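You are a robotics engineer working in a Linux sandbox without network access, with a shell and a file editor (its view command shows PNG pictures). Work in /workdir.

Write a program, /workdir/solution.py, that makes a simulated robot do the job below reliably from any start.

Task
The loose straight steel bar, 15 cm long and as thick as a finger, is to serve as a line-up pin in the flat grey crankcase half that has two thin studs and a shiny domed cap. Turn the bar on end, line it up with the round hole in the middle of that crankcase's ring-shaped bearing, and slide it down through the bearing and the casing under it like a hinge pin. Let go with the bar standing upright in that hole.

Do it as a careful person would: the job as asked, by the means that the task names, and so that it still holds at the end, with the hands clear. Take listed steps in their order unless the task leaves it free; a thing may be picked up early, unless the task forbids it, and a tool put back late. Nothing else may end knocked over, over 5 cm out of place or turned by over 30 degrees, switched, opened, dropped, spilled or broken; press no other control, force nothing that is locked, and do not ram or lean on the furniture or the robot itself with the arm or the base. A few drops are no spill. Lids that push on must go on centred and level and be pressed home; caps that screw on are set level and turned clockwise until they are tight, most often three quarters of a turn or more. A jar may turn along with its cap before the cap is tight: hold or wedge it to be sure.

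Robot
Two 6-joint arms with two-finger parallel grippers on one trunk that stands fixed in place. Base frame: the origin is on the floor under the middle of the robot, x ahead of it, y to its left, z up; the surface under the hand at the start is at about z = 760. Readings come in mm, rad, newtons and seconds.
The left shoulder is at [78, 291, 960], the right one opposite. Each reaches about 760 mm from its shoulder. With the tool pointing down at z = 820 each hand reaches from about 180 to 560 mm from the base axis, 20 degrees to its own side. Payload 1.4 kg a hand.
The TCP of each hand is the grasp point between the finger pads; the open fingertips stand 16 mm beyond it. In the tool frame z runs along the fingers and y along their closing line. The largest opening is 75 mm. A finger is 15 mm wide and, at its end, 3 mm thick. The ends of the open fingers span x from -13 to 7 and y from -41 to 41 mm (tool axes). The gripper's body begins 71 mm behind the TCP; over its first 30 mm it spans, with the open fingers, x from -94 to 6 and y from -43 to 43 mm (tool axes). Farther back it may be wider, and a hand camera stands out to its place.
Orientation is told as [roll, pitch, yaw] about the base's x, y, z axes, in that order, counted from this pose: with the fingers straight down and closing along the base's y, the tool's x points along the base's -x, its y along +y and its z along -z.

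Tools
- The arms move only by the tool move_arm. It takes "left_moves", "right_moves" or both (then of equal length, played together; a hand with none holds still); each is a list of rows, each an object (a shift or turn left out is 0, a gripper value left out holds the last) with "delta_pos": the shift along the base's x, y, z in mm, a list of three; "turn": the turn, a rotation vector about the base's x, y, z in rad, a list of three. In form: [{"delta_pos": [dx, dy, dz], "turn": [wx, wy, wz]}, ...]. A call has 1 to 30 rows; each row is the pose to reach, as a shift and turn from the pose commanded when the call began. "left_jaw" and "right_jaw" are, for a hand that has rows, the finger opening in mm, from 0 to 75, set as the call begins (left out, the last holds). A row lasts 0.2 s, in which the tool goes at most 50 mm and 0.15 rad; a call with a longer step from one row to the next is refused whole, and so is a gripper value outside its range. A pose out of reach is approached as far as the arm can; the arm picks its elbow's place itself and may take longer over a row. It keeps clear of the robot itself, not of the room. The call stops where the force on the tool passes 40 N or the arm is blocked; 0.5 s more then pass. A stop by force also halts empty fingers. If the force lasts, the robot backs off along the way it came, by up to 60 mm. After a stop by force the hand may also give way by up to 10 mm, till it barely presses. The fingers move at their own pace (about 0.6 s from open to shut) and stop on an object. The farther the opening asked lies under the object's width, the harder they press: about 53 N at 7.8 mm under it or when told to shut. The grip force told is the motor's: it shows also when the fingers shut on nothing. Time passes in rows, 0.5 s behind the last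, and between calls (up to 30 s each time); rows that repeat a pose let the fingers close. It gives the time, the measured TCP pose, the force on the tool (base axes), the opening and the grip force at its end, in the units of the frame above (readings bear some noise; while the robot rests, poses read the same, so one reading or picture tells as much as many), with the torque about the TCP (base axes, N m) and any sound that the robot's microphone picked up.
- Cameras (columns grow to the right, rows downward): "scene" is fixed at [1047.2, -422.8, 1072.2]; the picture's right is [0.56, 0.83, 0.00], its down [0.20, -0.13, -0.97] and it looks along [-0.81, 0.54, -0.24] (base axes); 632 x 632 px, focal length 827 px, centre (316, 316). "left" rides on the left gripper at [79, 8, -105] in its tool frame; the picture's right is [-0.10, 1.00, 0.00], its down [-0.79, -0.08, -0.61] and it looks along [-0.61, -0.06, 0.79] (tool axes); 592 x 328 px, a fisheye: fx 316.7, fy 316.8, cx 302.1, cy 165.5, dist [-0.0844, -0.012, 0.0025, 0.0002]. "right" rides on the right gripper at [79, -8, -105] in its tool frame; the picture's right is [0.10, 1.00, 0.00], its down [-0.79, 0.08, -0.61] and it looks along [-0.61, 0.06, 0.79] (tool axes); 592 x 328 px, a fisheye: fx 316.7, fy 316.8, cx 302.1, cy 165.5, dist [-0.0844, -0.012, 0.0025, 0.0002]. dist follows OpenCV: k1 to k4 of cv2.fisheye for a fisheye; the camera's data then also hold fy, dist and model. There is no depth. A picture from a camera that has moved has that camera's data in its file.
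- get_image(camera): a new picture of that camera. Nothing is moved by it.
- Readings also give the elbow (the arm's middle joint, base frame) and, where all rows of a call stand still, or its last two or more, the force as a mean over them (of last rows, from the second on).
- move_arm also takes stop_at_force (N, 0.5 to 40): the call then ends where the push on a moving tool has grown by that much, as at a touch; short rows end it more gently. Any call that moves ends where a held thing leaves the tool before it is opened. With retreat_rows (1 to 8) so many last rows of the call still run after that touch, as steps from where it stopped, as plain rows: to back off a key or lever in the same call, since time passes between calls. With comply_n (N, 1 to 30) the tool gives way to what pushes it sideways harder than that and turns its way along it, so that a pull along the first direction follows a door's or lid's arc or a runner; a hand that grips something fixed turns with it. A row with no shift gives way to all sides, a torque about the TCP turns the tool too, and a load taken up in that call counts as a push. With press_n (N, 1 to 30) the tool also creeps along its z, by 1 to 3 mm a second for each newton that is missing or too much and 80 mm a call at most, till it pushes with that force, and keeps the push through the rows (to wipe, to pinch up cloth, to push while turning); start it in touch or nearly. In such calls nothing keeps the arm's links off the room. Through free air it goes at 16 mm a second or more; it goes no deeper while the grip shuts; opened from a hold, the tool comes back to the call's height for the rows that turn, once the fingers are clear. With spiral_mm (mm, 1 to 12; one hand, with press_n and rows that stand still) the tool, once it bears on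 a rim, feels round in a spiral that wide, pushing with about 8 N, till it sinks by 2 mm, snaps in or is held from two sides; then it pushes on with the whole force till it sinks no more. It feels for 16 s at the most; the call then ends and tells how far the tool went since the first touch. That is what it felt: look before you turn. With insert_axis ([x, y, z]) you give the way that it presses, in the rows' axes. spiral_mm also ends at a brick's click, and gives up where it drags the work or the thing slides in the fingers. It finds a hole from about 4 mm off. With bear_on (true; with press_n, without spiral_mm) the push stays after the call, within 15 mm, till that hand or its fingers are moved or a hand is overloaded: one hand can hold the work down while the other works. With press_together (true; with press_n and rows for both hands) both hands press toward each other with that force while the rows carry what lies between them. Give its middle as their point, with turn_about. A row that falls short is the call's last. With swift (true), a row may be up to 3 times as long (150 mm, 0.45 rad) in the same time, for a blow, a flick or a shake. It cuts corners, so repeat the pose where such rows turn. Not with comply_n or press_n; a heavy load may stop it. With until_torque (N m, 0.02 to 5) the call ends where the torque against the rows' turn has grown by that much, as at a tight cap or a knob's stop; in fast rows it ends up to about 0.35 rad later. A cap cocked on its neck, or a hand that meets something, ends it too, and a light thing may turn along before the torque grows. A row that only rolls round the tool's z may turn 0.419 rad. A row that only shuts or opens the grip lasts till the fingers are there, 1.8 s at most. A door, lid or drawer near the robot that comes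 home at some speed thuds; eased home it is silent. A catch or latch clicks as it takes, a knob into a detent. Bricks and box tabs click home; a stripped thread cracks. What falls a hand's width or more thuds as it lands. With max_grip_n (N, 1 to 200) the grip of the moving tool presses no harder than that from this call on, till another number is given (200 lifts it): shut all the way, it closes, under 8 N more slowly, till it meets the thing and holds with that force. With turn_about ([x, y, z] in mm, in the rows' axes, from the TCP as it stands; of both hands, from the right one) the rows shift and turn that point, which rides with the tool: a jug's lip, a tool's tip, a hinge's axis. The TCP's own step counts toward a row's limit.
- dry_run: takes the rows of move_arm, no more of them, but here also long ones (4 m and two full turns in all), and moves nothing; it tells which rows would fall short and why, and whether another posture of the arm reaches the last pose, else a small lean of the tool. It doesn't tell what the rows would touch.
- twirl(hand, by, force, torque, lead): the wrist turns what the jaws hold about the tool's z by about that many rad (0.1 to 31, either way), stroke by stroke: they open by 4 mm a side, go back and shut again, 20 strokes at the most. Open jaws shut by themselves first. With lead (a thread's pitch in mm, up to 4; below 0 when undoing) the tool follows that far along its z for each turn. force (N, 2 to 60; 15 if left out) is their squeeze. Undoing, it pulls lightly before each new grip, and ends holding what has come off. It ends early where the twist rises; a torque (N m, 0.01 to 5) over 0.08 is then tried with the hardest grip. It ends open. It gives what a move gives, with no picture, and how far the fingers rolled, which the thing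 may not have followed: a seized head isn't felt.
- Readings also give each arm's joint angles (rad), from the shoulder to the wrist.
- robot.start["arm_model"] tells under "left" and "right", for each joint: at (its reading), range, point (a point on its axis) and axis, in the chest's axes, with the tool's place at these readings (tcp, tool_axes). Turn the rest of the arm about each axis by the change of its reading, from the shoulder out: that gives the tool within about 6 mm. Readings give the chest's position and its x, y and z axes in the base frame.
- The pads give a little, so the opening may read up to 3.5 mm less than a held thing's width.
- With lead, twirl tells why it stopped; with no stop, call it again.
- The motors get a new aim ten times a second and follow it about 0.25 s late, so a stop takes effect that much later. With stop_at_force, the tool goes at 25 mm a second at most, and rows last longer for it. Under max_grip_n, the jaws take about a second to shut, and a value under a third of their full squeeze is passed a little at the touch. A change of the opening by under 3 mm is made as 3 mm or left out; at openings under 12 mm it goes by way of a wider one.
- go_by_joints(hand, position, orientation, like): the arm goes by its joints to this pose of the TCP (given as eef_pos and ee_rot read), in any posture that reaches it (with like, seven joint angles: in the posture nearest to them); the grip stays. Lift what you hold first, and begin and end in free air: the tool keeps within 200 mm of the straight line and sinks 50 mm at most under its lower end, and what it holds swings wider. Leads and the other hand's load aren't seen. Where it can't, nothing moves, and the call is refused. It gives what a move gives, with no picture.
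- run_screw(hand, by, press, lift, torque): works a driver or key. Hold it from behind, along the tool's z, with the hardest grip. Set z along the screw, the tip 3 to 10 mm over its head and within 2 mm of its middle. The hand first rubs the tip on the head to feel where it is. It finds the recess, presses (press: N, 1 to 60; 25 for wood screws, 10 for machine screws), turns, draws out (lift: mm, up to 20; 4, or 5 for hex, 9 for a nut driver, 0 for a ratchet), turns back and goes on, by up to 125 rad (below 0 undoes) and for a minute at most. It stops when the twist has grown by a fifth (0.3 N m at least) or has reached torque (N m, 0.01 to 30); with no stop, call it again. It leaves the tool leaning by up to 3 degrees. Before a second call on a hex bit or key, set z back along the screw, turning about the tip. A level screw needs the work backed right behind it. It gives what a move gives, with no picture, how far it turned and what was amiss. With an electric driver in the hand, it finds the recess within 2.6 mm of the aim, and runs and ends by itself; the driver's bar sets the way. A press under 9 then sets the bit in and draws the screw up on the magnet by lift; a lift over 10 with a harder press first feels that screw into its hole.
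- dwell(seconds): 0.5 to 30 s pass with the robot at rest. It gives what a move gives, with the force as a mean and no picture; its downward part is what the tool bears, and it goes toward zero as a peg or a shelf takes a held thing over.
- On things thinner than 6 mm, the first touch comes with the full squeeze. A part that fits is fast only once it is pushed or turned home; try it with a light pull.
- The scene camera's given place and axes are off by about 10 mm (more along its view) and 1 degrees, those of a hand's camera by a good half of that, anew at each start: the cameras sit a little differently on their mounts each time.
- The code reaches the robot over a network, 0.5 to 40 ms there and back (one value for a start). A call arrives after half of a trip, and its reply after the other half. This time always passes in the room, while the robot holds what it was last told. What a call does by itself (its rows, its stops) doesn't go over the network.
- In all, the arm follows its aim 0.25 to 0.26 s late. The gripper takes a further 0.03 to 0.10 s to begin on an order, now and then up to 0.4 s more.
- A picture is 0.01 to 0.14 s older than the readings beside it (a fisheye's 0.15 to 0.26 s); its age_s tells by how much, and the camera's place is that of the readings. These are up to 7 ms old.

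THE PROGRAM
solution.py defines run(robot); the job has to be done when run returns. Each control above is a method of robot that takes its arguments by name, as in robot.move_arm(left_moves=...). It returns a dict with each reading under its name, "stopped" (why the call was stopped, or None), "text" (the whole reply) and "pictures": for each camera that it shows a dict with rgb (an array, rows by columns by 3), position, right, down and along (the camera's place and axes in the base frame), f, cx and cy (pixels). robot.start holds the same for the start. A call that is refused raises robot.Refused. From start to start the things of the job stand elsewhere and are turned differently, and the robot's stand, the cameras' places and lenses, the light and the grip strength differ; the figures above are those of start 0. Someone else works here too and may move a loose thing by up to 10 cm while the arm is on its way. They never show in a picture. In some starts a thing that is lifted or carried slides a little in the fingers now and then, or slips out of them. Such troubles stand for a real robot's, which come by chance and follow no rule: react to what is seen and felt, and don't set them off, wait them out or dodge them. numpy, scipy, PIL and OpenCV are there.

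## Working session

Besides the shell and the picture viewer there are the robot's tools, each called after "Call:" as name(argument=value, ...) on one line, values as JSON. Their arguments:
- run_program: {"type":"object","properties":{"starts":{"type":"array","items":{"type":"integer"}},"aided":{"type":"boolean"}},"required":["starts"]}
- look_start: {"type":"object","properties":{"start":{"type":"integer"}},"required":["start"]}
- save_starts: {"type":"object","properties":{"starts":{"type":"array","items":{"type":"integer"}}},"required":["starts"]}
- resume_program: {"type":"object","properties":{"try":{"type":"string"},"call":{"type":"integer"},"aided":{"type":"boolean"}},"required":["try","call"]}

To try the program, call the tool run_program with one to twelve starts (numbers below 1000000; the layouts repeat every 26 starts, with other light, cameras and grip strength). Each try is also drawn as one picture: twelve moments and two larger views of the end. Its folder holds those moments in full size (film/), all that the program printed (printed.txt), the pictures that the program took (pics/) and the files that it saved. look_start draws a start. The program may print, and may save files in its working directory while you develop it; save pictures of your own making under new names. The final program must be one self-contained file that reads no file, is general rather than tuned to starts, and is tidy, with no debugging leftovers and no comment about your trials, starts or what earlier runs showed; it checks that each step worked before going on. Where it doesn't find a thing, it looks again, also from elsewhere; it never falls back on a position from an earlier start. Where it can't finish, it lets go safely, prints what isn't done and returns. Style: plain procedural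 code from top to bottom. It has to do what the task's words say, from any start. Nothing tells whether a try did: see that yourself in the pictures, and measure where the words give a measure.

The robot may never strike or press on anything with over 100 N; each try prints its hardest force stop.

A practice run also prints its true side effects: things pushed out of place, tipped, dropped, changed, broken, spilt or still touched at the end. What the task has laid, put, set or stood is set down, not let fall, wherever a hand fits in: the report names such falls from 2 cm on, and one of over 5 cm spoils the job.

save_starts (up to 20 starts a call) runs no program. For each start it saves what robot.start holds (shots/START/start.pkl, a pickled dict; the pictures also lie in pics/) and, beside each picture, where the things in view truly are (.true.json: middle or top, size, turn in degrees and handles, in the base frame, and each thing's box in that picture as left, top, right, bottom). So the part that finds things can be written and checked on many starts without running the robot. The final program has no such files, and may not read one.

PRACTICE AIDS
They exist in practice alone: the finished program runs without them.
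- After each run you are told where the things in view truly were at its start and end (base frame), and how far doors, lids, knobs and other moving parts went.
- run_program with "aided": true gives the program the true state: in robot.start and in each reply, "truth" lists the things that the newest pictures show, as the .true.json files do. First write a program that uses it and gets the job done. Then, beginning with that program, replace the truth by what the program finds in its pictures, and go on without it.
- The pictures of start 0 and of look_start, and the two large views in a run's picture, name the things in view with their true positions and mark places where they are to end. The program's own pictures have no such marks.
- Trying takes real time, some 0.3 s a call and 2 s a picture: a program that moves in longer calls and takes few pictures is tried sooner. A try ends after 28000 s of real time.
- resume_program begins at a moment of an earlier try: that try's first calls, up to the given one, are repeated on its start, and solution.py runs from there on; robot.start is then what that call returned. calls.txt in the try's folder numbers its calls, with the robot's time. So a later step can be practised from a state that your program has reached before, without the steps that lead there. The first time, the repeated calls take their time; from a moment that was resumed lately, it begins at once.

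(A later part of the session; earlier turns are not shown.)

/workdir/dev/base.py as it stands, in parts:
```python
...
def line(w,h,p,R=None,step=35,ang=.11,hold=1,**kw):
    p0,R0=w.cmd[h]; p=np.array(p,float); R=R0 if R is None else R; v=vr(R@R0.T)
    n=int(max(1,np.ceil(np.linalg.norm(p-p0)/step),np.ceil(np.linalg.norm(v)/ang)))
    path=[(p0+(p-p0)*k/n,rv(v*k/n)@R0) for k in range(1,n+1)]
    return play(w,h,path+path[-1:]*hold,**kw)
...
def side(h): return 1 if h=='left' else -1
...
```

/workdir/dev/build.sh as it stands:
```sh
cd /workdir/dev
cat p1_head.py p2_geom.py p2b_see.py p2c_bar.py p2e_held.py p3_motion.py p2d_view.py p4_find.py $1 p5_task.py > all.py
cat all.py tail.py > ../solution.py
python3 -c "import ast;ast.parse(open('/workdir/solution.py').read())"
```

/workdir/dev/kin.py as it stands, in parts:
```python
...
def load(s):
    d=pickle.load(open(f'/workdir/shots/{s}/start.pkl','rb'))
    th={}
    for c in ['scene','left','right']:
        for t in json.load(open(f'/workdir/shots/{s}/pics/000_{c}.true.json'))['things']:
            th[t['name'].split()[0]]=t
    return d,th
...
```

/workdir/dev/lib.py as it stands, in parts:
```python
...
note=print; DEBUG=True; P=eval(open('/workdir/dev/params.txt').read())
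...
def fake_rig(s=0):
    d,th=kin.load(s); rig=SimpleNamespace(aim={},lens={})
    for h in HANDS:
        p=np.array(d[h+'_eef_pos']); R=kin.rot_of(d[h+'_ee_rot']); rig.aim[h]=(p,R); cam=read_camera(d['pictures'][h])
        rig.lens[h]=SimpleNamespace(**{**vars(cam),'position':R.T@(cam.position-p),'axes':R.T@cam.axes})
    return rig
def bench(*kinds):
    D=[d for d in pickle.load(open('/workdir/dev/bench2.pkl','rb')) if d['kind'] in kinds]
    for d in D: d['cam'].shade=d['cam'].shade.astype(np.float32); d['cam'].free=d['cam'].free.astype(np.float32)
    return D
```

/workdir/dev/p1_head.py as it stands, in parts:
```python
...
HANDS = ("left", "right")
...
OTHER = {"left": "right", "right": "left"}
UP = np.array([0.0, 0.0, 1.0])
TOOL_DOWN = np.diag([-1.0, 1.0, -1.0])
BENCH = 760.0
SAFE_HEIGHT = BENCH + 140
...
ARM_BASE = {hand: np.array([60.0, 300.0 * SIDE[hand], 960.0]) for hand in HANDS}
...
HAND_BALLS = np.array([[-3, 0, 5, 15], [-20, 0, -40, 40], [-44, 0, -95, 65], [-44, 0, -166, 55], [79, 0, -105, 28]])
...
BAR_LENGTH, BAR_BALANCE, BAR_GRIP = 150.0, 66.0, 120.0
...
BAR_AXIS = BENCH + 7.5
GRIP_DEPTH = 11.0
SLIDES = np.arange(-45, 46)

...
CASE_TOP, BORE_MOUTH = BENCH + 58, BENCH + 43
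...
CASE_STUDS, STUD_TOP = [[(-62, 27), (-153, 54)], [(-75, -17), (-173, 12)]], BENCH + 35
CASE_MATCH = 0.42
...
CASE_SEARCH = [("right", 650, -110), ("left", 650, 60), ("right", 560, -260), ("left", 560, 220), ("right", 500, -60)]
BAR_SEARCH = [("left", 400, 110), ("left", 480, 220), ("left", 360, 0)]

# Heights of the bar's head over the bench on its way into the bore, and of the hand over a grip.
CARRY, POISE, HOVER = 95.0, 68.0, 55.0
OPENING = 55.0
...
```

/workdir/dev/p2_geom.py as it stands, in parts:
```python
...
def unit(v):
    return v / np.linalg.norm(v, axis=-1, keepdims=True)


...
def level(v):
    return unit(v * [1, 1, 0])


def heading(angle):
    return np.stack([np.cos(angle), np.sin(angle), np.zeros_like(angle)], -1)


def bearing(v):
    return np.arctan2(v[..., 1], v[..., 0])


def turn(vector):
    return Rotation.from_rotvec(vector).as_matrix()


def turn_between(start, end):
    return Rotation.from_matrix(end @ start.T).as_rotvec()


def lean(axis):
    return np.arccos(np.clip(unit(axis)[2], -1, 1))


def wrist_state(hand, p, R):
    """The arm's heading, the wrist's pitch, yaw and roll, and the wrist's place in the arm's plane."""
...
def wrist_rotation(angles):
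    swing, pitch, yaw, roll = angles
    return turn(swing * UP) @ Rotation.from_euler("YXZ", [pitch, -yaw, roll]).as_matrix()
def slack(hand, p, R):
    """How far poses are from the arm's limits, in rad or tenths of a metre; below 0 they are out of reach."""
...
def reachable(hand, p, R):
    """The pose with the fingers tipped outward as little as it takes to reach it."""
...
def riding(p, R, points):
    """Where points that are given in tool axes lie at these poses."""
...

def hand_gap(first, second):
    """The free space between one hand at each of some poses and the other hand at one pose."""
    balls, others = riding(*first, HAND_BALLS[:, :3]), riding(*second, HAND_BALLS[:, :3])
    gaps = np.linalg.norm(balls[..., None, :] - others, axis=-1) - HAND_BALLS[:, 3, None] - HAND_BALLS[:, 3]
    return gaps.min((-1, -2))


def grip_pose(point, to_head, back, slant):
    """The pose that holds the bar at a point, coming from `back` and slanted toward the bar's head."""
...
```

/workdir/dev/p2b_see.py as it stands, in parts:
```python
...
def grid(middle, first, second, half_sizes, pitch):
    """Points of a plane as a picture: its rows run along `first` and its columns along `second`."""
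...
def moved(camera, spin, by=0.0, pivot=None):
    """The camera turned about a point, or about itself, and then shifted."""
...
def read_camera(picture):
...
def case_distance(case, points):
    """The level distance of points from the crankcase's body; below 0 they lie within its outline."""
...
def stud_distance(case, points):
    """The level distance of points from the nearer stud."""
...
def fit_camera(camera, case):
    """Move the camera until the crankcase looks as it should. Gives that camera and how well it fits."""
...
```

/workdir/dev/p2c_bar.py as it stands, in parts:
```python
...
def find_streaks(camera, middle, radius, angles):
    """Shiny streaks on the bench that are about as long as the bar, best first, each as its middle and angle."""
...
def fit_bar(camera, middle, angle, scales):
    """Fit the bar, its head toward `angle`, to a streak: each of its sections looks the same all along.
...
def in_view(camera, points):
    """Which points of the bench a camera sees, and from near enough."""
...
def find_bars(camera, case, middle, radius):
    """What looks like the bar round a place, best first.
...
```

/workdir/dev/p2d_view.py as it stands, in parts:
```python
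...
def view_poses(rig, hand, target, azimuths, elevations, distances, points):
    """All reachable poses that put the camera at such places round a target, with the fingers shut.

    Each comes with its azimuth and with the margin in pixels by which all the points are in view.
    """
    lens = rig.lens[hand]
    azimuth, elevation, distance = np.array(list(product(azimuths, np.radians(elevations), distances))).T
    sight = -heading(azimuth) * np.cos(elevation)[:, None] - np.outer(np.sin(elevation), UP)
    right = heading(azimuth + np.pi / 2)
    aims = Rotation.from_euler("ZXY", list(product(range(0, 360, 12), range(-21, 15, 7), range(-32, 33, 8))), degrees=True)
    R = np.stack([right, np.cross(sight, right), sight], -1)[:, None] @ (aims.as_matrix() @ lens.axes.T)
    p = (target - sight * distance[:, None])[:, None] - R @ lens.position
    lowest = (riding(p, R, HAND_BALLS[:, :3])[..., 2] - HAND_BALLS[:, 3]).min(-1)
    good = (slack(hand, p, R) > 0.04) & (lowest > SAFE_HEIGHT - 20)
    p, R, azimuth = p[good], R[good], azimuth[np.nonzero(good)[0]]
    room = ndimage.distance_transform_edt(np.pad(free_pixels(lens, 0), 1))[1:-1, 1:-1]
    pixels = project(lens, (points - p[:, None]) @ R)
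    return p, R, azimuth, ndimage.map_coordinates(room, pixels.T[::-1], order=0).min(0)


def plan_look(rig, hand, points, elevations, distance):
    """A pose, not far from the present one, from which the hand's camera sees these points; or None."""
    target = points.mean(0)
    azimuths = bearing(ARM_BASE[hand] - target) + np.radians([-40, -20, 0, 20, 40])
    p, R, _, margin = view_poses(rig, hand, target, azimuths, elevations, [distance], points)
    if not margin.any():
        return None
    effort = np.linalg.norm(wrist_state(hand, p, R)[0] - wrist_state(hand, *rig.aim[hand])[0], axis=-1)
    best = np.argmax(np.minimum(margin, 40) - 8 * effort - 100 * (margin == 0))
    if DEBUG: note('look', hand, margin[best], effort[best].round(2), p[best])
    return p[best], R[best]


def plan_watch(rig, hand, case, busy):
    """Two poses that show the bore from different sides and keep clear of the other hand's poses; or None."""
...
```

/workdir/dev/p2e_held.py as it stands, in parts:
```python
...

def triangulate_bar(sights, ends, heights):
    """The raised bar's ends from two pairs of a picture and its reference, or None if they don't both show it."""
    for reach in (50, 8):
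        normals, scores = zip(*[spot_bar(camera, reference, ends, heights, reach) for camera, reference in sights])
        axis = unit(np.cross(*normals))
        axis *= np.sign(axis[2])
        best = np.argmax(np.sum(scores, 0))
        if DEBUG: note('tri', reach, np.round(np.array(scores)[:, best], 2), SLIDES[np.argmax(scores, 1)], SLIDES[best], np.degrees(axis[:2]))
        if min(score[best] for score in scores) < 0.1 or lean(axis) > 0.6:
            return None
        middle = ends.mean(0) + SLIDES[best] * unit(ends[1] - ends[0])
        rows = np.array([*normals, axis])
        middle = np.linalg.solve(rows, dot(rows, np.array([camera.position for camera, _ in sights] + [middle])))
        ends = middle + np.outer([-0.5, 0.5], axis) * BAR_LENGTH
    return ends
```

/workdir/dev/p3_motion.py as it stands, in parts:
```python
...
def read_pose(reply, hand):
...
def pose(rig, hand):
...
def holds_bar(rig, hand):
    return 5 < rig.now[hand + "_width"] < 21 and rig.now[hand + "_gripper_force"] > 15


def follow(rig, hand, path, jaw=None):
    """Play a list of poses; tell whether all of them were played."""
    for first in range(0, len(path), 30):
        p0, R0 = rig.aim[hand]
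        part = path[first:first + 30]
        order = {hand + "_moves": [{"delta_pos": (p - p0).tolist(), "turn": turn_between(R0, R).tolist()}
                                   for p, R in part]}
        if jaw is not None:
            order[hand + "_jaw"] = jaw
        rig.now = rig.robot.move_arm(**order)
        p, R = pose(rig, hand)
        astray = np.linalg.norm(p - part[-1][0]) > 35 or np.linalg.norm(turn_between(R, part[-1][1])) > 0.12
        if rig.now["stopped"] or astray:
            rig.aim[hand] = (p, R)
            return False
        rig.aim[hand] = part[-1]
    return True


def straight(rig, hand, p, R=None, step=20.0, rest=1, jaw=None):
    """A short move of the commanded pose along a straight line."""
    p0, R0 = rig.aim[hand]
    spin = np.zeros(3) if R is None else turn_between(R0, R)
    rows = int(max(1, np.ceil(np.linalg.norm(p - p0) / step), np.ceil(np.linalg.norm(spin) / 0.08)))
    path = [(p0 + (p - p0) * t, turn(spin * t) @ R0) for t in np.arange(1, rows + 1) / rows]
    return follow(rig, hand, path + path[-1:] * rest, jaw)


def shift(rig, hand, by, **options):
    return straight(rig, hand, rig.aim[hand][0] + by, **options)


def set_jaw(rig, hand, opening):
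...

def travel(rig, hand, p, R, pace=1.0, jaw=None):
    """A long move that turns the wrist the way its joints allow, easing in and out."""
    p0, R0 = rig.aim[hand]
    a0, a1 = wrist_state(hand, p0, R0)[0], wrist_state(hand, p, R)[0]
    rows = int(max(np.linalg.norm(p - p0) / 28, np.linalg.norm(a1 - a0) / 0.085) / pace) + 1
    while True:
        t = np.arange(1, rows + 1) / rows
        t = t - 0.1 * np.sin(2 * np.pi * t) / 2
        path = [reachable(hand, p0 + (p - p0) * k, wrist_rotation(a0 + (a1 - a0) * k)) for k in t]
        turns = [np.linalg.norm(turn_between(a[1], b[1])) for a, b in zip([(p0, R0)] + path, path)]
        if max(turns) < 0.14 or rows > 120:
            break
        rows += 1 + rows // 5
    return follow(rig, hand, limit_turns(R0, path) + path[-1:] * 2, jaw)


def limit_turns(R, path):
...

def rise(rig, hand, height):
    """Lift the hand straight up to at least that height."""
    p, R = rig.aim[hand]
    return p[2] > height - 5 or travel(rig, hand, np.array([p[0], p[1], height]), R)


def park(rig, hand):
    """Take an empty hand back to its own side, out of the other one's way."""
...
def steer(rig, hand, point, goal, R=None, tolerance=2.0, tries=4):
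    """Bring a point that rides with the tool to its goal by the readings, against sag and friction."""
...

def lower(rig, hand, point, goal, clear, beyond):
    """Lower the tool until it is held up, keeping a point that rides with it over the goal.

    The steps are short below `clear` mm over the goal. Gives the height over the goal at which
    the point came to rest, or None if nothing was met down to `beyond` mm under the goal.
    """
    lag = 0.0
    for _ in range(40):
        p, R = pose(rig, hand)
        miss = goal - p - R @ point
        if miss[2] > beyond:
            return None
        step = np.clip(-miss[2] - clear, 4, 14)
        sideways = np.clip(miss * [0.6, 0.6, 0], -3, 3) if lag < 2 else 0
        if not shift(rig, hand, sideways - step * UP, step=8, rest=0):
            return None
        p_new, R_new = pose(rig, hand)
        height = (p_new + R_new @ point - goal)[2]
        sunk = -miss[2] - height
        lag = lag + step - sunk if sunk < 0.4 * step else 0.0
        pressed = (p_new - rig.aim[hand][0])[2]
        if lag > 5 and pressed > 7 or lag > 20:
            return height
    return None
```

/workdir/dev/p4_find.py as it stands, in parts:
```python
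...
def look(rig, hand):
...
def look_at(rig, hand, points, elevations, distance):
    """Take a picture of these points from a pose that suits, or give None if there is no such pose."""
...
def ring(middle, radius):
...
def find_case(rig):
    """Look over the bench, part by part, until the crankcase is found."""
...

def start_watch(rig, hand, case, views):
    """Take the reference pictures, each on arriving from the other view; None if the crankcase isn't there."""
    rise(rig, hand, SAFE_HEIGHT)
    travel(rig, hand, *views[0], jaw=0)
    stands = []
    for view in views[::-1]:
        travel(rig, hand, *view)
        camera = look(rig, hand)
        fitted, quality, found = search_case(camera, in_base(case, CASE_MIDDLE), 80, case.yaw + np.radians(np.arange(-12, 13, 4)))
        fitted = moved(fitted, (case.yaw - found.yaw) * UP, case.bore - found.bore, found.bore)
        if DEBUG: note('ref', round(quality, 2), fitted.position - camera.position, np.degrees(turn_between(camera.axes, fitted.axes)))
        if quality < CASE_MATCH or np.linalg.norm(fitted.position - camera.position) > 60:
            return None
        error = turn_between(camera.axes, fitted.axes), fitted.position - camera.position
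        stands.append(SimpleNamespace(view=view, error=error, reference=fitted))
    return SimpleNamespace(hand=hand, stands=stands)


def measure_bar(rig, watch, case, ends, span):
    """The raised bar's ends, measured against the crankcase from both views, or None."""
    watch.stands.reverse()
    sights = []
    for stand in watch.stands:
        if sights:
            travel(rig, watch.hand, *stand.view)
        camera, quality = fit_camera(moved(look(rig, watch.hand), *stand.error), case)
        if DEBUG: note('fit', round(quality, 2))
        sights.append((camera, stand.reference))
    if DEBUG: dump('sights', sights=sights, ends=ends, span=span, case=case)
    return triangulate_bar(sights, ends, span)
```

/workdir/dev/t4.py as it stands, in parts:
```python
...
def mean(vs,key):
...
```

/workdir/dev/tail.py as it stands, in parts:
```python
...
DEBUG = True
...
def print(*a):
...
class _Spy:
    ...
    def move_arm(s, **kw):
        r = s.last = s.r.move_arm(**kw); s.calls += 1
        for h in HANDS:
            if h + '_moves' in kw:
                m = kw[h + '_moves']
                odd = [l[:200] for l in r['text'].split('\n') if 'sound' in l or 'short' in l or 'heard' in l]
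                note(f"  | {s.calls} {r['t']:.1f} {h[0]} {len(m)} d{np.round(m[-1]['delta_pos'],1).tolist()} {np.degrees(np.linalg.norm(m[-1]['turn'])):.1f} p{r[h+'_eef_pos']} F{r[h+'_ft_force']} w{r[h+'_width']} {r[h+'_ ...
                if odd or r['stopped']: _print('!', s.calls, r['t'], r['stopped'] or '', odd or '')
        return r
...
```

```bash
cd /workdir/dev; cp p5_task.py p5_old.txt; python3 - <<'E'
s=open('p3_motion.py').read()
a=s.index('def follow'); b=s.index('def straight')
s=s[:a]+'''def follow(rig, hand, path, jaw=None):
    """Play a list of poses; tell whether all of them were played."""
    for first in range(0, len(path), 30):
        p0, R0 = rig.aim[hand]
        part = path[first:first + 30]
        order = {hand + "_moves": [{"delta_pos": (p - p0).tolist(), "turn": turn_between(R0, R).tolist()}
                                   for p, R in part]}
        if jaw is not None:
            order[hand + "_jaw"] = jaw
        try:
            rig.now = rig.robot.move_arm(**order)
        except rig.robot.Refused as refusal:
            print(f"A move of the {hand} hand was refused: {refusal}")
            return False
        p, R = pose(rig, hand)
        astray = np.linalg.norm(p - part[-1][0]) > 35 or np.linalg.norm(turn_between(R, part[-1][1])) > 0.12
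        if rig.now["stopped"] or "out of reach" in rig.now["text"] or astray:
            rig.aim[hand] = (p, R)
            return False
        rig.aim[hand] = part[-1]
    return True


'''+s[b:]
a=s.index('def travel'); b=s.index('def rise')
s=s[:a]+'''def travel(rig, hand, p, R, pace=1.0, jaw=None):
    """A long move that turns the wrist the way its joints allow, easing in and out. The hand doesn't dip on the way."""
    p0, R0 = rig.aim[hand]
    a0, a1 = wrist_state(hand, p0, R0)[0], wrist_state(hand, p, R)[0]
    floors = np.minimum([lowest(p0, R0), lowest(p, R)], SAFE_HEIGHT)
    rows = int(max(np.linalg.norm(p - p0) / 28, np.linalg.norm(a1 - a0) / 0.085) / pace) + 1
    path = [(p0, R0)]
    for t in np.arange(1, rows + 1) / rows:
        t -= 0.05 * np.sin(2 * np.pi * t)
        place, axes = p0 + (p - p0) * t, wrist_rotation(a0 + (a1 - a0) * t)
        place = place + max(np.interp(t, [0, 1], floors) - lowest(place, axes), 0) * UP
        path += between(path[-1], reachable(hand, place, axes), 45, 0.14)
    return follow(rig, hand, path[1:] + path[-1:] * 2, jaw)


'''+s[b:]
a=s.index('def straight'); b=s.index('def shift')
s=s[:a]+'''def between(start, end, step, angle):
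    """Poses along the straight way from one pose to another, in steps no longer than given."""
    way, spin = end[0] - start[0], turn_between(start[1], end[1])
    rows = int(max(1, np.ceil(np.linalg.norm(way) / step), np.ceil(np.linalg.norm(spin) / angle)))
    return [(start[0] + way * t, turn(spin * t) @ start[1]) for t in np.arange(1, rows + 1) / rows]


def straight(rig, hand, p, R, step=20.0, rest=1, jaw=None):
    """A short move of the commanded pose along a straight line."""
    path = between(rig.aim[hand], (p, R), step, 0.08)
    return follow(rig, hand, path + path[-1:] * rest, jaw)


'''+s[b:]
s=s.replace("return straight(rig, hand, rig.aim[hand][0] + by, **options)","p, R = rig.aim[hand]\n    return straight(rig, hand, p + by, R, **options)")
a=s.index('def lower')
s=s[:a]+'''def lower(rig, hand, point, goal, margin):
    """Lower the tool until it is held up, keeping a point that rides with it over the goal.

    Within the margin of the goal the steps are short and the first touch ends them. Gives the height
    over the goal at which the point came to rest, or None if nothing was met within twice the margin.
    """
    stalls = 0
    for _ in range(40):
        p, R = pose(rig, hand)
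        miss = goal - p - R @ point
        step = 4 if stalls else np.clip(-miss[2] - margin, 4, 14)
        sideways = 0 if stalls else np.clip(miss * [0.6, 0.6, 0], -3, 3)
        if miss[2] > 2 * margin or not shift(rig, hand, sideways - step * UP, step=8, rest=0):
            return None
        p, R = pose(rig, hand)
        height = (p + R @ point - goal)[2]
        stalls = stalls + 1 if -miss[2] - height < 0.3 * step else 0
        if stalls >= (1 if height < margin else 3):
            return height
    return None
'''
open('p3_motion.py','w').write(s)

s=open('p2_geom.py').read()
s=s.replace('''def hand_gap''','''def lowest(p, R):
    return (riding(p, R, HAND_BALLS[:, :3])[..., 2] - HAND_BALLS[:, 3]).min(-1)


def hand_gap''')
open('p2_geom.py','w').write(s)

s=open('p2d_view.py').read()
s=s.replace('''    lowest = (riding(p, R, HAND_BALLS[:, :3])[..., 2] - HAND_BALLS[:, 3]).min(-1)
    good = (slack(hand, p, R) > 0.04) & (lowest > SAFE_HEIGHT - 20)''','''    good = (slack(hand, p, R) > 0.04) & (lowest(p, R) > SAFE_HEIGHT - 20)''')
s=s.replace("np.argmax(np.minimum(margin, 40) - 8 * effort","np.argmax(np.minimum(margin, 55) - 10 * effort")
open('p2d_view.py','w').write(s)

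s=open('p4_find.py').read()
a=s.index('def start_watch')
s=s[:a]+'''def confirm_bar(rig, case, guess):
    """Look closely at what may be the bar. Gives its ends, head first, once that and its head's side are sure."""
    ends, vote = guess.ends, guess.margin / 2
    hands = HANDS if ends[:, 1].mean() > -20 else HANDS[::-1]
    for hand, elevations, distance in ((hands[0], (65, 75, 85), 270), (hands[0], (55,), 300), (hands[1], (55, 65, 75), 280)):
        axis = unit(ends[0] - ends[1])
        camera = look_at(rig, hand, ends.mean(0) + np.outer(np.linspace(-105, 105, 5), axis), elevations, distance)
        if camera is None:
            continue
        bars = find_bars(camera, case, ends.mean(0), 110)
        if DEBUG: note('close', [(round(b.likeness, 2), round(b.margin, 2), b.ends.mean(0)[:2], np.degrees(bearing(b.ends[1] - b.ends[0])).round()) for b in bars[:2]])
        if not bars or bars[0].likeness < 0.9:
            if guess.likeness < BAR_MATCH:
                return None
            continue
        vote = vote * (unit(bars[0].ends[0] - bars[0].ends[1]) @ axis) + bars[0].margin
        ends = bars[0].ends
        if bars[0].likeness > BAR_MATCH and vote > 0.12:
            return ends
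    return None


def find_bar(rig, case, hint):
    """Look over the bench before the crankcase, outward from a place, until the bar is found; or give None."""
    places = grid(case.bore * [1, 0, 0] + [-220, 60, BAR_AXIS], [1, 0, 0], [0, 1, 0], (160, 360), 40).reshape(-1, 3)
    places = places[case_distance(case, places) > 30]
    for elevations, distance, border in (((62, 72), 400, -20), ((50, 80), 350, 80)):
        unseen, doubtful = places[np.argsort(np.linalg.norm(places - hint, axis=1))], []
        target = hint
        while len(unseen):
            hand = "left" if target[1] > border else "right"
            camera = look_at(rig, hand, ring(target, 110), elevations, distance)
            covered = np.linalg.norm(unseen - target, axis=1) < 60
            if camera is not None:
                covered |= in_view(camera, ring(unseen[:, None], 70)).mean(1) > 0.8
                guesses = find_bars(camera, case, camera.position, 400)[:2]
                if DEBUG: note('far', hand, target[:2], [(round(b.likeness, 2), round(b.margin, 2), b.ends.mean(0)[:2]) for b in guesses])
                ends = confirm_bar(rig, case, guesses.pop(0)) if guesses and guesses[0].likeness > 1.3 else None
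                if ends is not None:
                    return ends
                doubtful += guesses
            unseen = unseen[~covered]
            if len(unseen):
                target = unseen[np.linalg.norm(unseen - unseen[0], axis=1) < 90].mean(0)
        for guess in sorted(doubtful, key=lambda guess: -guess.likeness)[:4]:
            ends = confirm_bar(rig, case, guess)
            if ends is not None:
                return ends
    return None


def track_bar(rig, hand, bar):
    """The bar's ends as the hand sees them from just above it, or None if it isn't about where it lay."""
    camera = look(rig, hand)
    angle = bearing(bar[0] - bar[1])
    streaks = find_streaks(camera, bar.mean(0), 60, angle + np.radians(np.arange(-16, 17, 4)))
    fit = max((fit_bar(camera, *streak, [1.0]) for streak in streaks[:4]), key=lambda fit: fit.likeness + fit.gain / 2, default=None)
    if DEBUG: note('track', fit and (round(fit.likeness, 2), round(fit.gain, 2), (fit.ends - bar)[:, :2].round().tolist()))
    if fit is None or fit.likeness < 1.0:
        return None
    beyond = fit.ends + 0.05 * (fit.ends - fit.ends[::-1])
    return fit.ends if in_view(camera, beyond).max() > 0.9 and in_view(camera, np.linspace(*fit.ends, 15)).mean() > 0.4 else None


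'''+s[a:]
s=s.replace("def measure_bar(rig, watch, case, ends, span):","def measure_bar(rig, watch, case, ends, heights):").replace("span=span","heights=heights, span=(0 if heights[0] < CASE_TOP else 55, 0)").replace("triangulate_bar(sights, ends, span)","triangulate_bar(sights, ends, heights)")
s=s.replace('''        camera, quality = fit_camera(moved(look(rig, watch.hand), *stand.error), case)
        if DEBUG: note('fit', round(quality, 2))
        sights.append((camera, stand.reference))
''','''        camera, quality = fit_camera(moved(look(rig, watch.hand), *stand.error), case)
        if DEBUG: note('fit', round(quality, 2))
        sights.append((camera, stand.reference))
        matched &= quality > 0.8 * CASE_MATCH
''').replace("    sights = []\n    for stand","    sights, matched = [], True\n    for stand").replace("return triangulate_bar(sights, ends, heights)","return triangulate_bar(sights, ends, heights) if matched else None")
open('p4_find.py','w').write(s)

s=open('p1_head.py').read()
s=s.replace('''BAR_SEARCH = [("left", 400, 110), ("left", 480, 220), ("left", 360, 0)]\n''','')
s=s.replace("GRIP_DEPTH = 11.0\n","BAR_MATCH = 1.6\nGRIP_DEPTH = 11.0\n")
open('p1_head.py','w').write(s)
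E
cat > p5_task.py <<'E'


# ---------------------------------------------------------------- planning the grips

def pick_pose(bar, grip):
    """The pose that takes the lying bar `station` mm from its head, tipped about the bar by `tip`."""
    axis = level(bar[0] - bar[1])
    point = (bar[0] - grip.station * axis) * [1, 1, 0] + BAR_AXIS * UP
    return grip_pose(point, grip.facing * axis, turn(axis * grip.tip) @ UP, grip.slant)


def backward(hand, case):
    return level(ARM_BASE[hand] - case.bore)


def pin_pose(hand, case, slant, height):
    """The pose that holds the bar upright over the bore, its head `height` over the bench."""
    return grip_pose(case.bore + (BAR_GRIP + height) * UP, -UP, backward(hand, case), slant)


def plan_watch_of(rig, hand, case):
    """The other hand's two views while this hand sets the bar into the bore."""
    p, R = pin_pose(hand, case, np.radians(17), 0)
    busy = [(p + up * UP + out * backward(hand, case), R) for up in (0, 50, CARRY) for out in (0, 100, 200)]
    return plan_watch(rig, OTHER[hand], case, busy)


def clearance(case, points):
    """The least distance of points from the crankcase, its studs and the crowded bench from its bore on."""
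    obstacles = [(case_distance(case, points), CASE_TOP), (stud_distance(case, points), STUD_TOP),
                 (case.bore[0] - points[:, 0], BENCH + 95)]
    return min(np.maximum(distance, points[:, 2] - top).min() for distance, top in obstacles)


def pick_slack(case, bar, grip):
    """How far a grip on the lying bar is from the arm's limits and from obstacles, in the measure of `slack`."""
    p, R = pick_pose(bar, grip)
    outline = [[x, side * (grip.opening / 2 + y), z] for side in (-1, 0, 1) for x, y, z in ((0, 3, 16), (-25, 18, -25), (-94, 15, -71))]
    reach = slack(grip.hand, p + np.outer([0, HOVER], UP), np.array([R, R])).min()
    return reach, clearance(case, riding(p, R, np.array(outline))) / 100


def misses_with(rig, grip, bar):
    """How often a grip like this has failed on the bar as it lies now."""
    return sum((grip.hand, grip.facing, grip.station) == (old.hand, old.facing, old.station) and np.abs(bar - ends).max() < 35
               for old, ends in rig.misses)


def pin_options(rig, case):
    """The hands and slants with which the bar can be set into the bore, each with its slack."""
    options = []
    for hand in HANDS:
        if plan_watch_of(rig, hand, case):
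            for slant in np.radians([20, 14]):
                room = min(slack(hand, *pin_pose(hand, case, slant, height)) for height in (0, CARRY))
                if room > 0.08:
                    options.append((hand, slant, room))
    return options


def plan_pin_grip(rig, case, options, bar, tips=(0, -0.12, 0.12)):
    """The best grip on the lying bar that also serves to set it into the bore."""
    grips = []
    for (hand, slant, room), tip in product(options, tips):
        grip = SimpleNamespace(hand=hand, station=BAR_GRIP, facing=1, slant=slant, tip=tip, opening=OPENING)
        reach, clear = pick_slack(case, bar, grip)
        grip.merit = (min(room, reach, clear - 0.1, 0.25) - 0.4 * abs(tip) - 0.3 * abs(slant - np.radians(20))
                      - 0.25 * misses_with(rig, grip, bar))
        grips.append(grip)
    return max(grips, key=lambda grip: grip.merit)


def plan_relay(rig, case, options, bar):
    """A grip near the bar's balance point, and where to lay the bar so that it can be taken for the bore."""
    grips = []
    for hand, facing, station, slant, tip, opening in product(HANDS, (1, -1), (BAR_BALANCE, 45, 95), (0, -0.2, 0.2, -0.4),
                                                               (0, -0.2, 0.2), (OPENING, 36)):
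        grip = SimpleNamespace(hand=hand, station=station, facing=facing, slant=slant, tip=tip, opening=opening)
        reach, clear = pick_slack(case, bar, grip)
        grip.merit = (min(reach, 0.15) + 1.5 * min(clear, 0.2) - 0.15 * abs(slant) - 0.3 * abs(tip) - abs(station - BAR_BALANCE) / 400
                      - (OPENING - opening) / 200 - 0.1 * misses_with(rig, grip, bar))
        if reach > 0:
            grips.append(grip)
    spots = []
    for before, y, angle in product(np.arange(150, 320, 40), np.arange(-100, 261, 40), np.radians(np.arange(0, 360, 20))):
        spot = [case.bore[0] - before, y, BAR_AXIS] + np.outer([0.5, -0.5], heading(angle)) * BAR_LENGTH
        if spot[:, 0].min() > case.bore[0] - 340 and clearance(case, np.linspace(*spot, 5)) > 45:
            merit = plan_pin_grip(rig, case, options, spot, tips=(0,)).merit
            if merit > 0.08:
                spots.append((merit - np.linalg.norm(spot.mean(0) - bar.mean(0)) / 2000, spot))
    best = (-np.inf, None, None)
    for (merit, spot), grip in product(sorted(spots, key=lambda spot: -spot[0]), sorted(grips, key=lambda grip: -grip.merit)[:40]):
        if merit + grip.merit > best[0] and min(pick_slack(case, spot, grip)) > 0.04:
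            best = (merit + grip.merit, grip, spot)
    return best[1:]


# ---------------------------------------------------------------- the steps of the job

def hover(rig, case, grip, bar):
    """Bring the open hand over the bar, looking at it anew. Gives its ends, or None if it isn't there or in reach."""
    hand = grip.hand
    p, R = pick_pose(bar, grip)
    park(rig, OTHER[hand])
    rise(rig, hand, SAFE_HEIGHT)
    arrived = travel(rig, hand, p + 120 * UP, R, jaw=OPENING)
    for _ in range(4):
        if not (arrived and travel(rig, hand, p + HOVER * UP, R) and steer(rig, hand, TCP, p + HOVER * UP, tolerance=4, tries=1)):
            break
        seen = track_bar(rig, hand, bar)
        if seen is None:
            return None
        bar, (reach, clear) = seen, pick_slack(case, seen, grip)
        if reach < -0.06 or clear < min(grip.merit, 0.1) - 0.25:
            break
        (p, R), (p_read, R_read) = pick_pose(bar, grip), pose(rig, hand)
        if np.linalg.norm((p - p_read)[:2]) < 14 and np.linalg.norm(turn_between(R_read, R)) < 0.12:
            return bar
    rig.misses.append((grip, bar))
    return None


def take(rig, grip, bar):
    """Set the fingertips on the bench round the bar, shut them and lift it. Tell whether it is held."""
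    hand = grip.hand
    p, R = pick_pose(bar, grip)
    if grip.opening < OPENING:
        set_jaw(rig, hand, grip.opening)
    rest = lower(rig, hand, TCP, p, 13) if steer(rig, hand, TCP, p + 30 * UP, R, tries=3) else None
    if rest is not None and rest < 16 and shift(rig, hand, -5 * UP, rest=0):
        set_jaw(rig, hand, 0)
    if holds_bar(rig, hand):
        shift(rig, hand, 50 * UP, step=12)
        return holds_bar(rig, hand)
    rig.misses.append((grip, bar))
    set_jaw(rig, hand, grip.opening)
    shift(rig, hand, 50 * UP)
    return False


def lay_down(rig, hand, p, R):
    """Lay the held bar on the bench with the hand at that pose, and let go."""
    a0, a1 = wrist_state(hand, *rig.aim[hand])[0], wrist_state(hand, p, R)[0]
    over = p + 38 * UP
    if carry(rig, hand, over, wrist_rotation(np.r_[a1[:3], a0[3]])):
        carry(rig, hand, over, R)
    if holds_bar(rig, hand):
        lower(rig, hand, TCP, pose(rig, hand)[0] * [1, 1, 0] + p[2] * UP, 13)
    set_jaw(rig, hand, 40)
    shift(rig, hand, 60 * UP)


def line_up(rig, watch, case, hand, held):
    """Hold the bar upright just over the bore. Gives its ends in tool axes as last measured, or None."""
    for _ in range(6):
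        p, R = pose(rig, hand)
        ends = measure_bar(rig, watch, case, riding(p, R, held), (BENCH, p[2] - 32))
        if not holds_bar(rig, hand):
            return None
        if ends is None:
            shift(rig, hand, np.clip(BENCH + BAR_GRIP + CARRY + 15 - p[2], 0, 20) * UP)
            continue
        p, R = pose(rig, hand)
        held = (ends - p) @ R
        if p[2] - ends[0, 2] < 90:
            print("The bar has slid too far in the fingers.")
            return None
        off, tilt = np.linalg.norm((ends[0] - case.bore)[:2]), lean(ends[1] - ends[0])
        print(f"Over the bore: {off:.1f} mm off its middle, leaning {np.degrees(tilt):.1f} degrees.")
        steered = steer(rig, hand, held[0], case.bore + POISE * UP, upright(ends) @ R)
        if steered and off < 7 and tilt < 0.06 and ends[0, 2] < BENCH + POISE + 15:
            return held
    return None


def upright(ends):
    """The turn that sets a bar upright."""
    return turn(np.cross(unit(ends[1] - ends[0]), UP))


def slide_in(rig, watch, case, hand, held):
    """Line the bar up and slide it down the bore to the bench. Gives its ends in tool axes, or None."""
    for _ in range(3):
        held = line_up(rig, watch, case, hand, held)
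        if held is None:
            return None
        rest = lower(rig, hand, held[0], case.bore, 9)
        if DEBUG: note('rest', rest, np.degrees(lean(pose(rig, hand)[1] @ (held[1] - held[0]))))
        if not holds_bar(rig, hand):
            return None
        if rest is not None and rest < 12:
            return held
        print("The bar didn't reach the bottom of the bore; lifting it again.")
        steer(rig, hand, held[0], case.bore + CARRY * UP, tolerance=5, tries=2)
    return None


def take_again(rig, case, hand, held, ends):
    """Take the bar that leans in the bore as it was held before, and lift it out. Tell whether it is held."""
    p, R = grip_pose(np.zeros(3), -UP, backward(hand, case), np.radians(17))
    R = upright(ends).T @ upright(held @ R.T) @ R
    point = held[0] + BAR_GRIP * unit(held[1] - held[0])
    goal = ends[0] + BAR_GRIP * unit(ends[1] - ends[0])
    if not (travel(rig, hand, goal - R @ point + 90 * backward(hand, case) + 30 * UP, R, jaw=OPENING)
            and steer(rig, hand, point, goal + 25 * backward(hand, case), tries=2) and steer(rig, hand, point, goal)):
        return False
    set_jaw(rig, hand, 0)
    if not holds_bar(rig, hand):
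        set_jaw(rig, hand, OPENING)
        return False
    steer(rig, hand, held[0], ends[0] + 5 * UP, upright(ends) @ R, tries=3)
    steer(rig, hand, held[0], case.bore + CARRY * UP, tolerance=5, tries=2)
    return holds_bar(rig, hand)


def withdraw(rig, case, hand):
    """Open the hand and take it back from the bore, to its own side."""
    set_jaw(rig, hand, OPENING)
    shift(rig, hand, 80 * backward(hand, case) + 35 * UP, step=15)
    park(rig, hand)


def set_in_bore(rig, case, grip):
    """Turn the held bar on end, line it up, slide it down the bore and let go.

    Gives "upright", "leaning" or "unseen" for a bar that was left in the bore, else None.
    """
    hand = grip.hand
    p, R = pin_pose(hand, case, grip.slant, CARRY)
    standing = case.bore + np.outer([0, BAR_LENGTH], UP)
    held = (standing + CARRY * UP - p) @ R
    views = plan_watch_of(rig, hand, case)
    rise(rig, hand, BENCH + 100)
    if views is None or not carry(rig, hand, p + 210 * backward(hand, case) + 5 * UP, R):
        return None
    watch = start_watch(rig, OTHER[hand], case, views)
    if watch is None or not carry(rig, hand, p + 5 * UP, R):
        return None
    for attempt in range(3):
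        measured = slide_in(rig, watch, case, hand, held)
        if measured is None and holds_bar(rig, hand):
            return None
        held = held if measured is None else measured
        withdraw(rig, case, hand)
        ends = measure_bar(rig, watch, case, standing, (CASE_TOP, np.inf))
        if ends is None:
            ends = measure_bar(rig, watch, case, standing, (CASE_TOP, np.inf))
        if DEBUG: note('final', None if ends is None else ends - case.bore)
        if ends is None:
            return None if measured is None else "unseen"
        off, tilt = np.linalg.norm(ends[0] - case.bore), lean(ends[1] - ends[0])
        print(f"Let go: the bar's head is {off:.1f} mm from the middle of the bore's bottom; it leans {np.degrees(tilt):.1f} degrees.")
        if off < 18 and tilt < 0.075:
            return "upright"
        if attempt == 2 or not take_again(rig, case, hand, held, ends):
            withdraw(rig, case, hand)
            return "leaning"


def put_back(rig, case, grip, bar):
    """Bring a bar that is still held back to where it lay."""
    hand = grip.hand
    p, R = pick_pose(bar, grip)
    p_pin, R_pin = pin_pose(hand, case, grip.slant, CARRY)
    park(rig, OTHER[hand])
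    if np.linalg.norm((pose(rig, hand)[0] - p_pin)[:2]) < 150:
        rise(rig, hand, p_pin[2])
        carry(rig, hand, p_pin + 210 * backward(hand, case), R_pin)
    carry(rig, hand, p + 90 * UP, R)
    lay_down(rig, hand, p, R)


def start_rig(robot):
    """The program's record of the robot: last readings, commanded poses, cameras in tool axes and failed grips."""
    rig = SimpleNamespace(robot=robot, now=robot.start, aim={}, lens={}, misses=[])
    for hand in HANDS:
        p, R = rig.aim[hand] = read_pose(robot.start, hand)
        rig.lens[hand] = moved(read_camera(robot.start["pictures"][hand]), turn_between(R, np.eye(3)), -p, p)
    return rig


def stand_bar(rig):
    """Do the job, starting over where a step fails. Gives what there is to say of the outcome."""
    case, hint = None, np.array([400.0, 100.0, BAR_AXIS])
    for _ in range(14):
        if case is None:
            case = find_case(rig)
            if case is None:
                return "Not done: the crankcase wasn't found."
            options = pin_options(rig, case)
            if not options:
                return "Not done: the crankcase's bore is out of reach."
        bar = find_bar(rig, case, hint)
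        if bar is None:
            return "Not done: the bar wasn't found on the bench."
        hint = bar.mean(0)
        grip, spot = plan_pin_grip(rig, case, options, bar), None
        if grip.merit < 0.03:
            grip, spot = plan_relay(rig, case, options, bar)
        if DEBUG: note(grip, spot)
        if grip is None:
            return "Not done: the bar lies out of reach."
        bar = hover(rig, case, grip, bar)
        if bar is None or not take(rig, grip, bar):
            print("The bar isn't in the hand; looking for it again.")
        elif spot is not None:
            print("Laying the bar so that it can be taken by its thin end.")
            lay_down(rig, grip.hand, *pick_pose(spot, grip))
            hint = pose(rig, grip.hand)[0] * [1, 1, 0] + BAR_AXIS * UP
        else:
            outcome = set_in_bore(rig, case, grip)
            if outcome is not None:
                return OUTCOMES[outcome]
            if holds_bar(rig, grip.hand):
                print("The bar couldn't be set into the bore; putting it back to begin again.")
                put_back(rig, case, grip, bar)
                case = None
            else:
                print("The bar has left the fingers; looking for it again.")
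    return "Not done: the bar couldn't be brought into the bore."


def run(robot):
    rig = start_rig(robot)
    outcome = stand_bar(rig)
    for hand in HANDS:
        park(rig, hand)
    print(outcome)
E
python3 - <<'E'
s=open('/workdir/dev/p3_motion.py').read()
s=s.replace('''def rise(''','''def carry(rig, hand, p, R):
    """A long, slower move with the bar; tell whether the hand got there and still has it."""
    return holds_bar(rig, hand) and travel(rig, hand, p, R, pace=0.75) and holds_bar(rig, hand)


def rise(''').replace('return 5 < rig.now[hand + "_width"] < 21','return 7 < rig.now[hand + "_width"] < 21')
open('/workdir/dev/p3_motion.py','w').write(s)
s=open('/workdir/dev/p1_head.py').read()
s=s.replace("TOOL_DOWN =","TCP = np.zeros(3)\nTOOL_DOWN =")
s+='''
OUTCOMES = {"upright": "Done: the bar stands upright in the bore.",
            "leaning": "Not done: the bar was left at the bore, but it doesn't stand upright in it.",
            "unseen": "Not confirmed: the bar was let go in the bore, but it couldn't be seen there afterwards."}
'''
open('/workdir/dev/p1_head.py','w').write(s)
E
sed -i 's/p4_find.py $1 p5_task.py/p4_find.py p5_task.py/' build.sh; sed -i "s/^P = .*//; s/if odd or r\['stopped'\]: _print('!', s.calls, r\['t'\], r\['stopped'\] or '', odd or '')/if odd or r['stopped']: _print('!', s.calls, r['t'], (r['stopped'] or '')[:60], str(odd or '')[:150])/" tail.py; sh build.sh
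cat > t33.py <<'E'
from lib import *
import lib; lib.note=lambda *a:None
exec(open('/workdir/dev/p5_task.py').read().split('# ---------------------------------------------------------------- the steps')[0],vars(lib))
cache={}
for s in range(26):
    d,th=kin.load(s); rig=fake_rig(s); rig.misses=[]
    b=th['extension']; bore=np.array(th['stator']['top'][:2]+[760.]); case=SimpleNamespace(bore=bore,yaw=0.)
    if tuple(bore) not in cache: cache[tuple(bore)]=lib.pin_options(rig,case)
    opt=cache[tuple(bore)]
    bar=np.array(b['centre'])*[1,1,0]+BAR_AXIS*UP-np.outer([75,-75],heading(np.radians(b['yaw'])))
    g=lib.plan_pin_grip(rig,case,opt,bar); out=f"{s} bore {bore[:2]} bar {bar.mean(0)[:2]} {b['yaw']} pin {g.hand} {g.merit:.2f}"
    if g.merit<0.03:
        t=time.time(); g,spot=lib.plan_relay(rig,case,opt,bar); out+=f" relay {g.hand} st {g.station} f {g.facing} sl {g.slant} tip {g.tip} op {g.opening} m {g.merit:.2f} {np.array(lib.pick_slack(case,bar,g))*100} -> {spot.mean(0)[:2]} {np.degrees(bearing(spot[1]-spot[0])):.0f} {time.time()-t:.1f}s"
    print(out)
E
python3 t33.py
```

```text
0 bore [657.  -7.] bar [360.  18.] 149.0 pin right 0.17
1 bore [657. -57.] bar [438. 223.] 85.0 pin left 0.25
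2 bore [ 607. -107.] bar [461. 104.] -37.0 pin right -0.70 relay left st 66.0 f 1 sl 0 tip 0 op 55.0 m 0.45 [32.9 52.5] -> [457. 100.] -140 0.7s
3 bore [657. -57.] bar [364. 151.] 16.0 pin left 0.22
4 bore [607. -57.] bar [287. 124.] 128.0 pin right -0.42 relay left st 66.0 f -1 sl 0 tip 0 op 55.0 m 0.45 [39.9 96.5] -> [297. 140.] -100 0.6s
5 bore [607. -57.] bar [313. 129.] 72.0 pin left 0.25
6 bore [707.  -7.] bar [434. 237.] 147.0 pin left -0.53 relay left st 66.0 f -1 sl 0 tip 0 op 55.0 m 0.45 [ 51.9 109.5] -> [437. 220.] -120 0.5s
7 bore [657. -57.] bar [396.  58.] 126.0 pin right -0.03 relay left st 66.0 f -1 sl 0 tip 0 op 55.0 m 0.45 [40.4 54.5] -> [387.  60.] -140 0.6s
8 bore [657. -57.] bar [389.  29.] -152.0 pin left 0.25
9 bore [ 607. -107.] bar [315.  61.] -142.0 pin left -0.16 relay left st 66.0 f 1 sl 0 tip 0 op 55.0 m 0.45 [ 37.6 137.2] -> [337.  60.] -120 0.7s
10 bore [ 657. -107.] bar [492. 102.] -116.0 pin left 0.20
11 bore [ 707. -107.] bar [405.  46.] -156.0 pin right -0.65 relay left st 66.0 f -1 sl -0.2 tip 0 op 55.0 m 0.42 [ 60.8 105.1] -> [437.  20.] 140 0.4s
12 bore [657. -57.] bar [349.  73.] 65.0 pin left 0.25
13 bore [657. -57.] bar [429.  29.] -100.0 pin left -0.09 relay left st 66.0 f 1 sl 0 tip 0 op 55.0 m 0.45 [36.7 30. ] -> [427.  20.] -140 0.6s
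14 bore [607.  -7.] bar [327. 249.] 40.0 pin left 0.25
15 bore [ 707. -107.] bar [417.  72.] -166.0 pin right -0.41 relay left st 66.0 f -1 sl -0.2 tip 0 op 55.0 m 0.42 [ 65.7 109.3] -> [437.  20.] 140 0.4s
16 bore [657. -57.] bar [351. 155.] 148.0 pin right -0.20 relay left st 66.0 f -1 sl 0 tip 0 op 55.0 m 0.45 [ 63.8 107. ] -> [347. 140.] -100 0.6s
17 bore [707.  -7.] bar [538. 271.] 129.0 pin left -0.06 relay left st 66.0 f -1 sl -0.2 tip 0 op 55.0 m 0.42 [32.5 82.6] -> [557. 260.] 100 0.6s
18 bore [ 707. -107.] bar [428.  59.] 134.0 pin right 0.02 relay left st 66.0 f -1 sl -0.2 tip 0 op 55.0 m 0.42 [66.3 80.2] -> [437.  20.] 140 0.4s
19 bore [ 607. -107.] bar [305.  31.] 13.0 pin left 0.22
20 bore [607. -57.] bar [276.  89.] -98.0 pin left 0.18
21 bore [657. -57.] bar [516. 152.] -168.0 pin left -0.44 relay left st 66.0 f -1 sl -0.2 tip 0 op 55.0 m 0.42 [31.5 49.2] -> [507. 140.] 80 0.6s
22 bore [607. -57.] bar [370. -50.] 106.0 pin right 0.22Traceback (most recent call last):
  File "/workdir/dev/t33.py", line 7, in <module>
    b=th['extension']; bore=np.array(th['stator']['top'][:2]+[760.]); case=SimpleNamespace(bore=bore,yaw=0.)
                                     ~~^^^^^^^^^^
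KeyError: 'stator'
```

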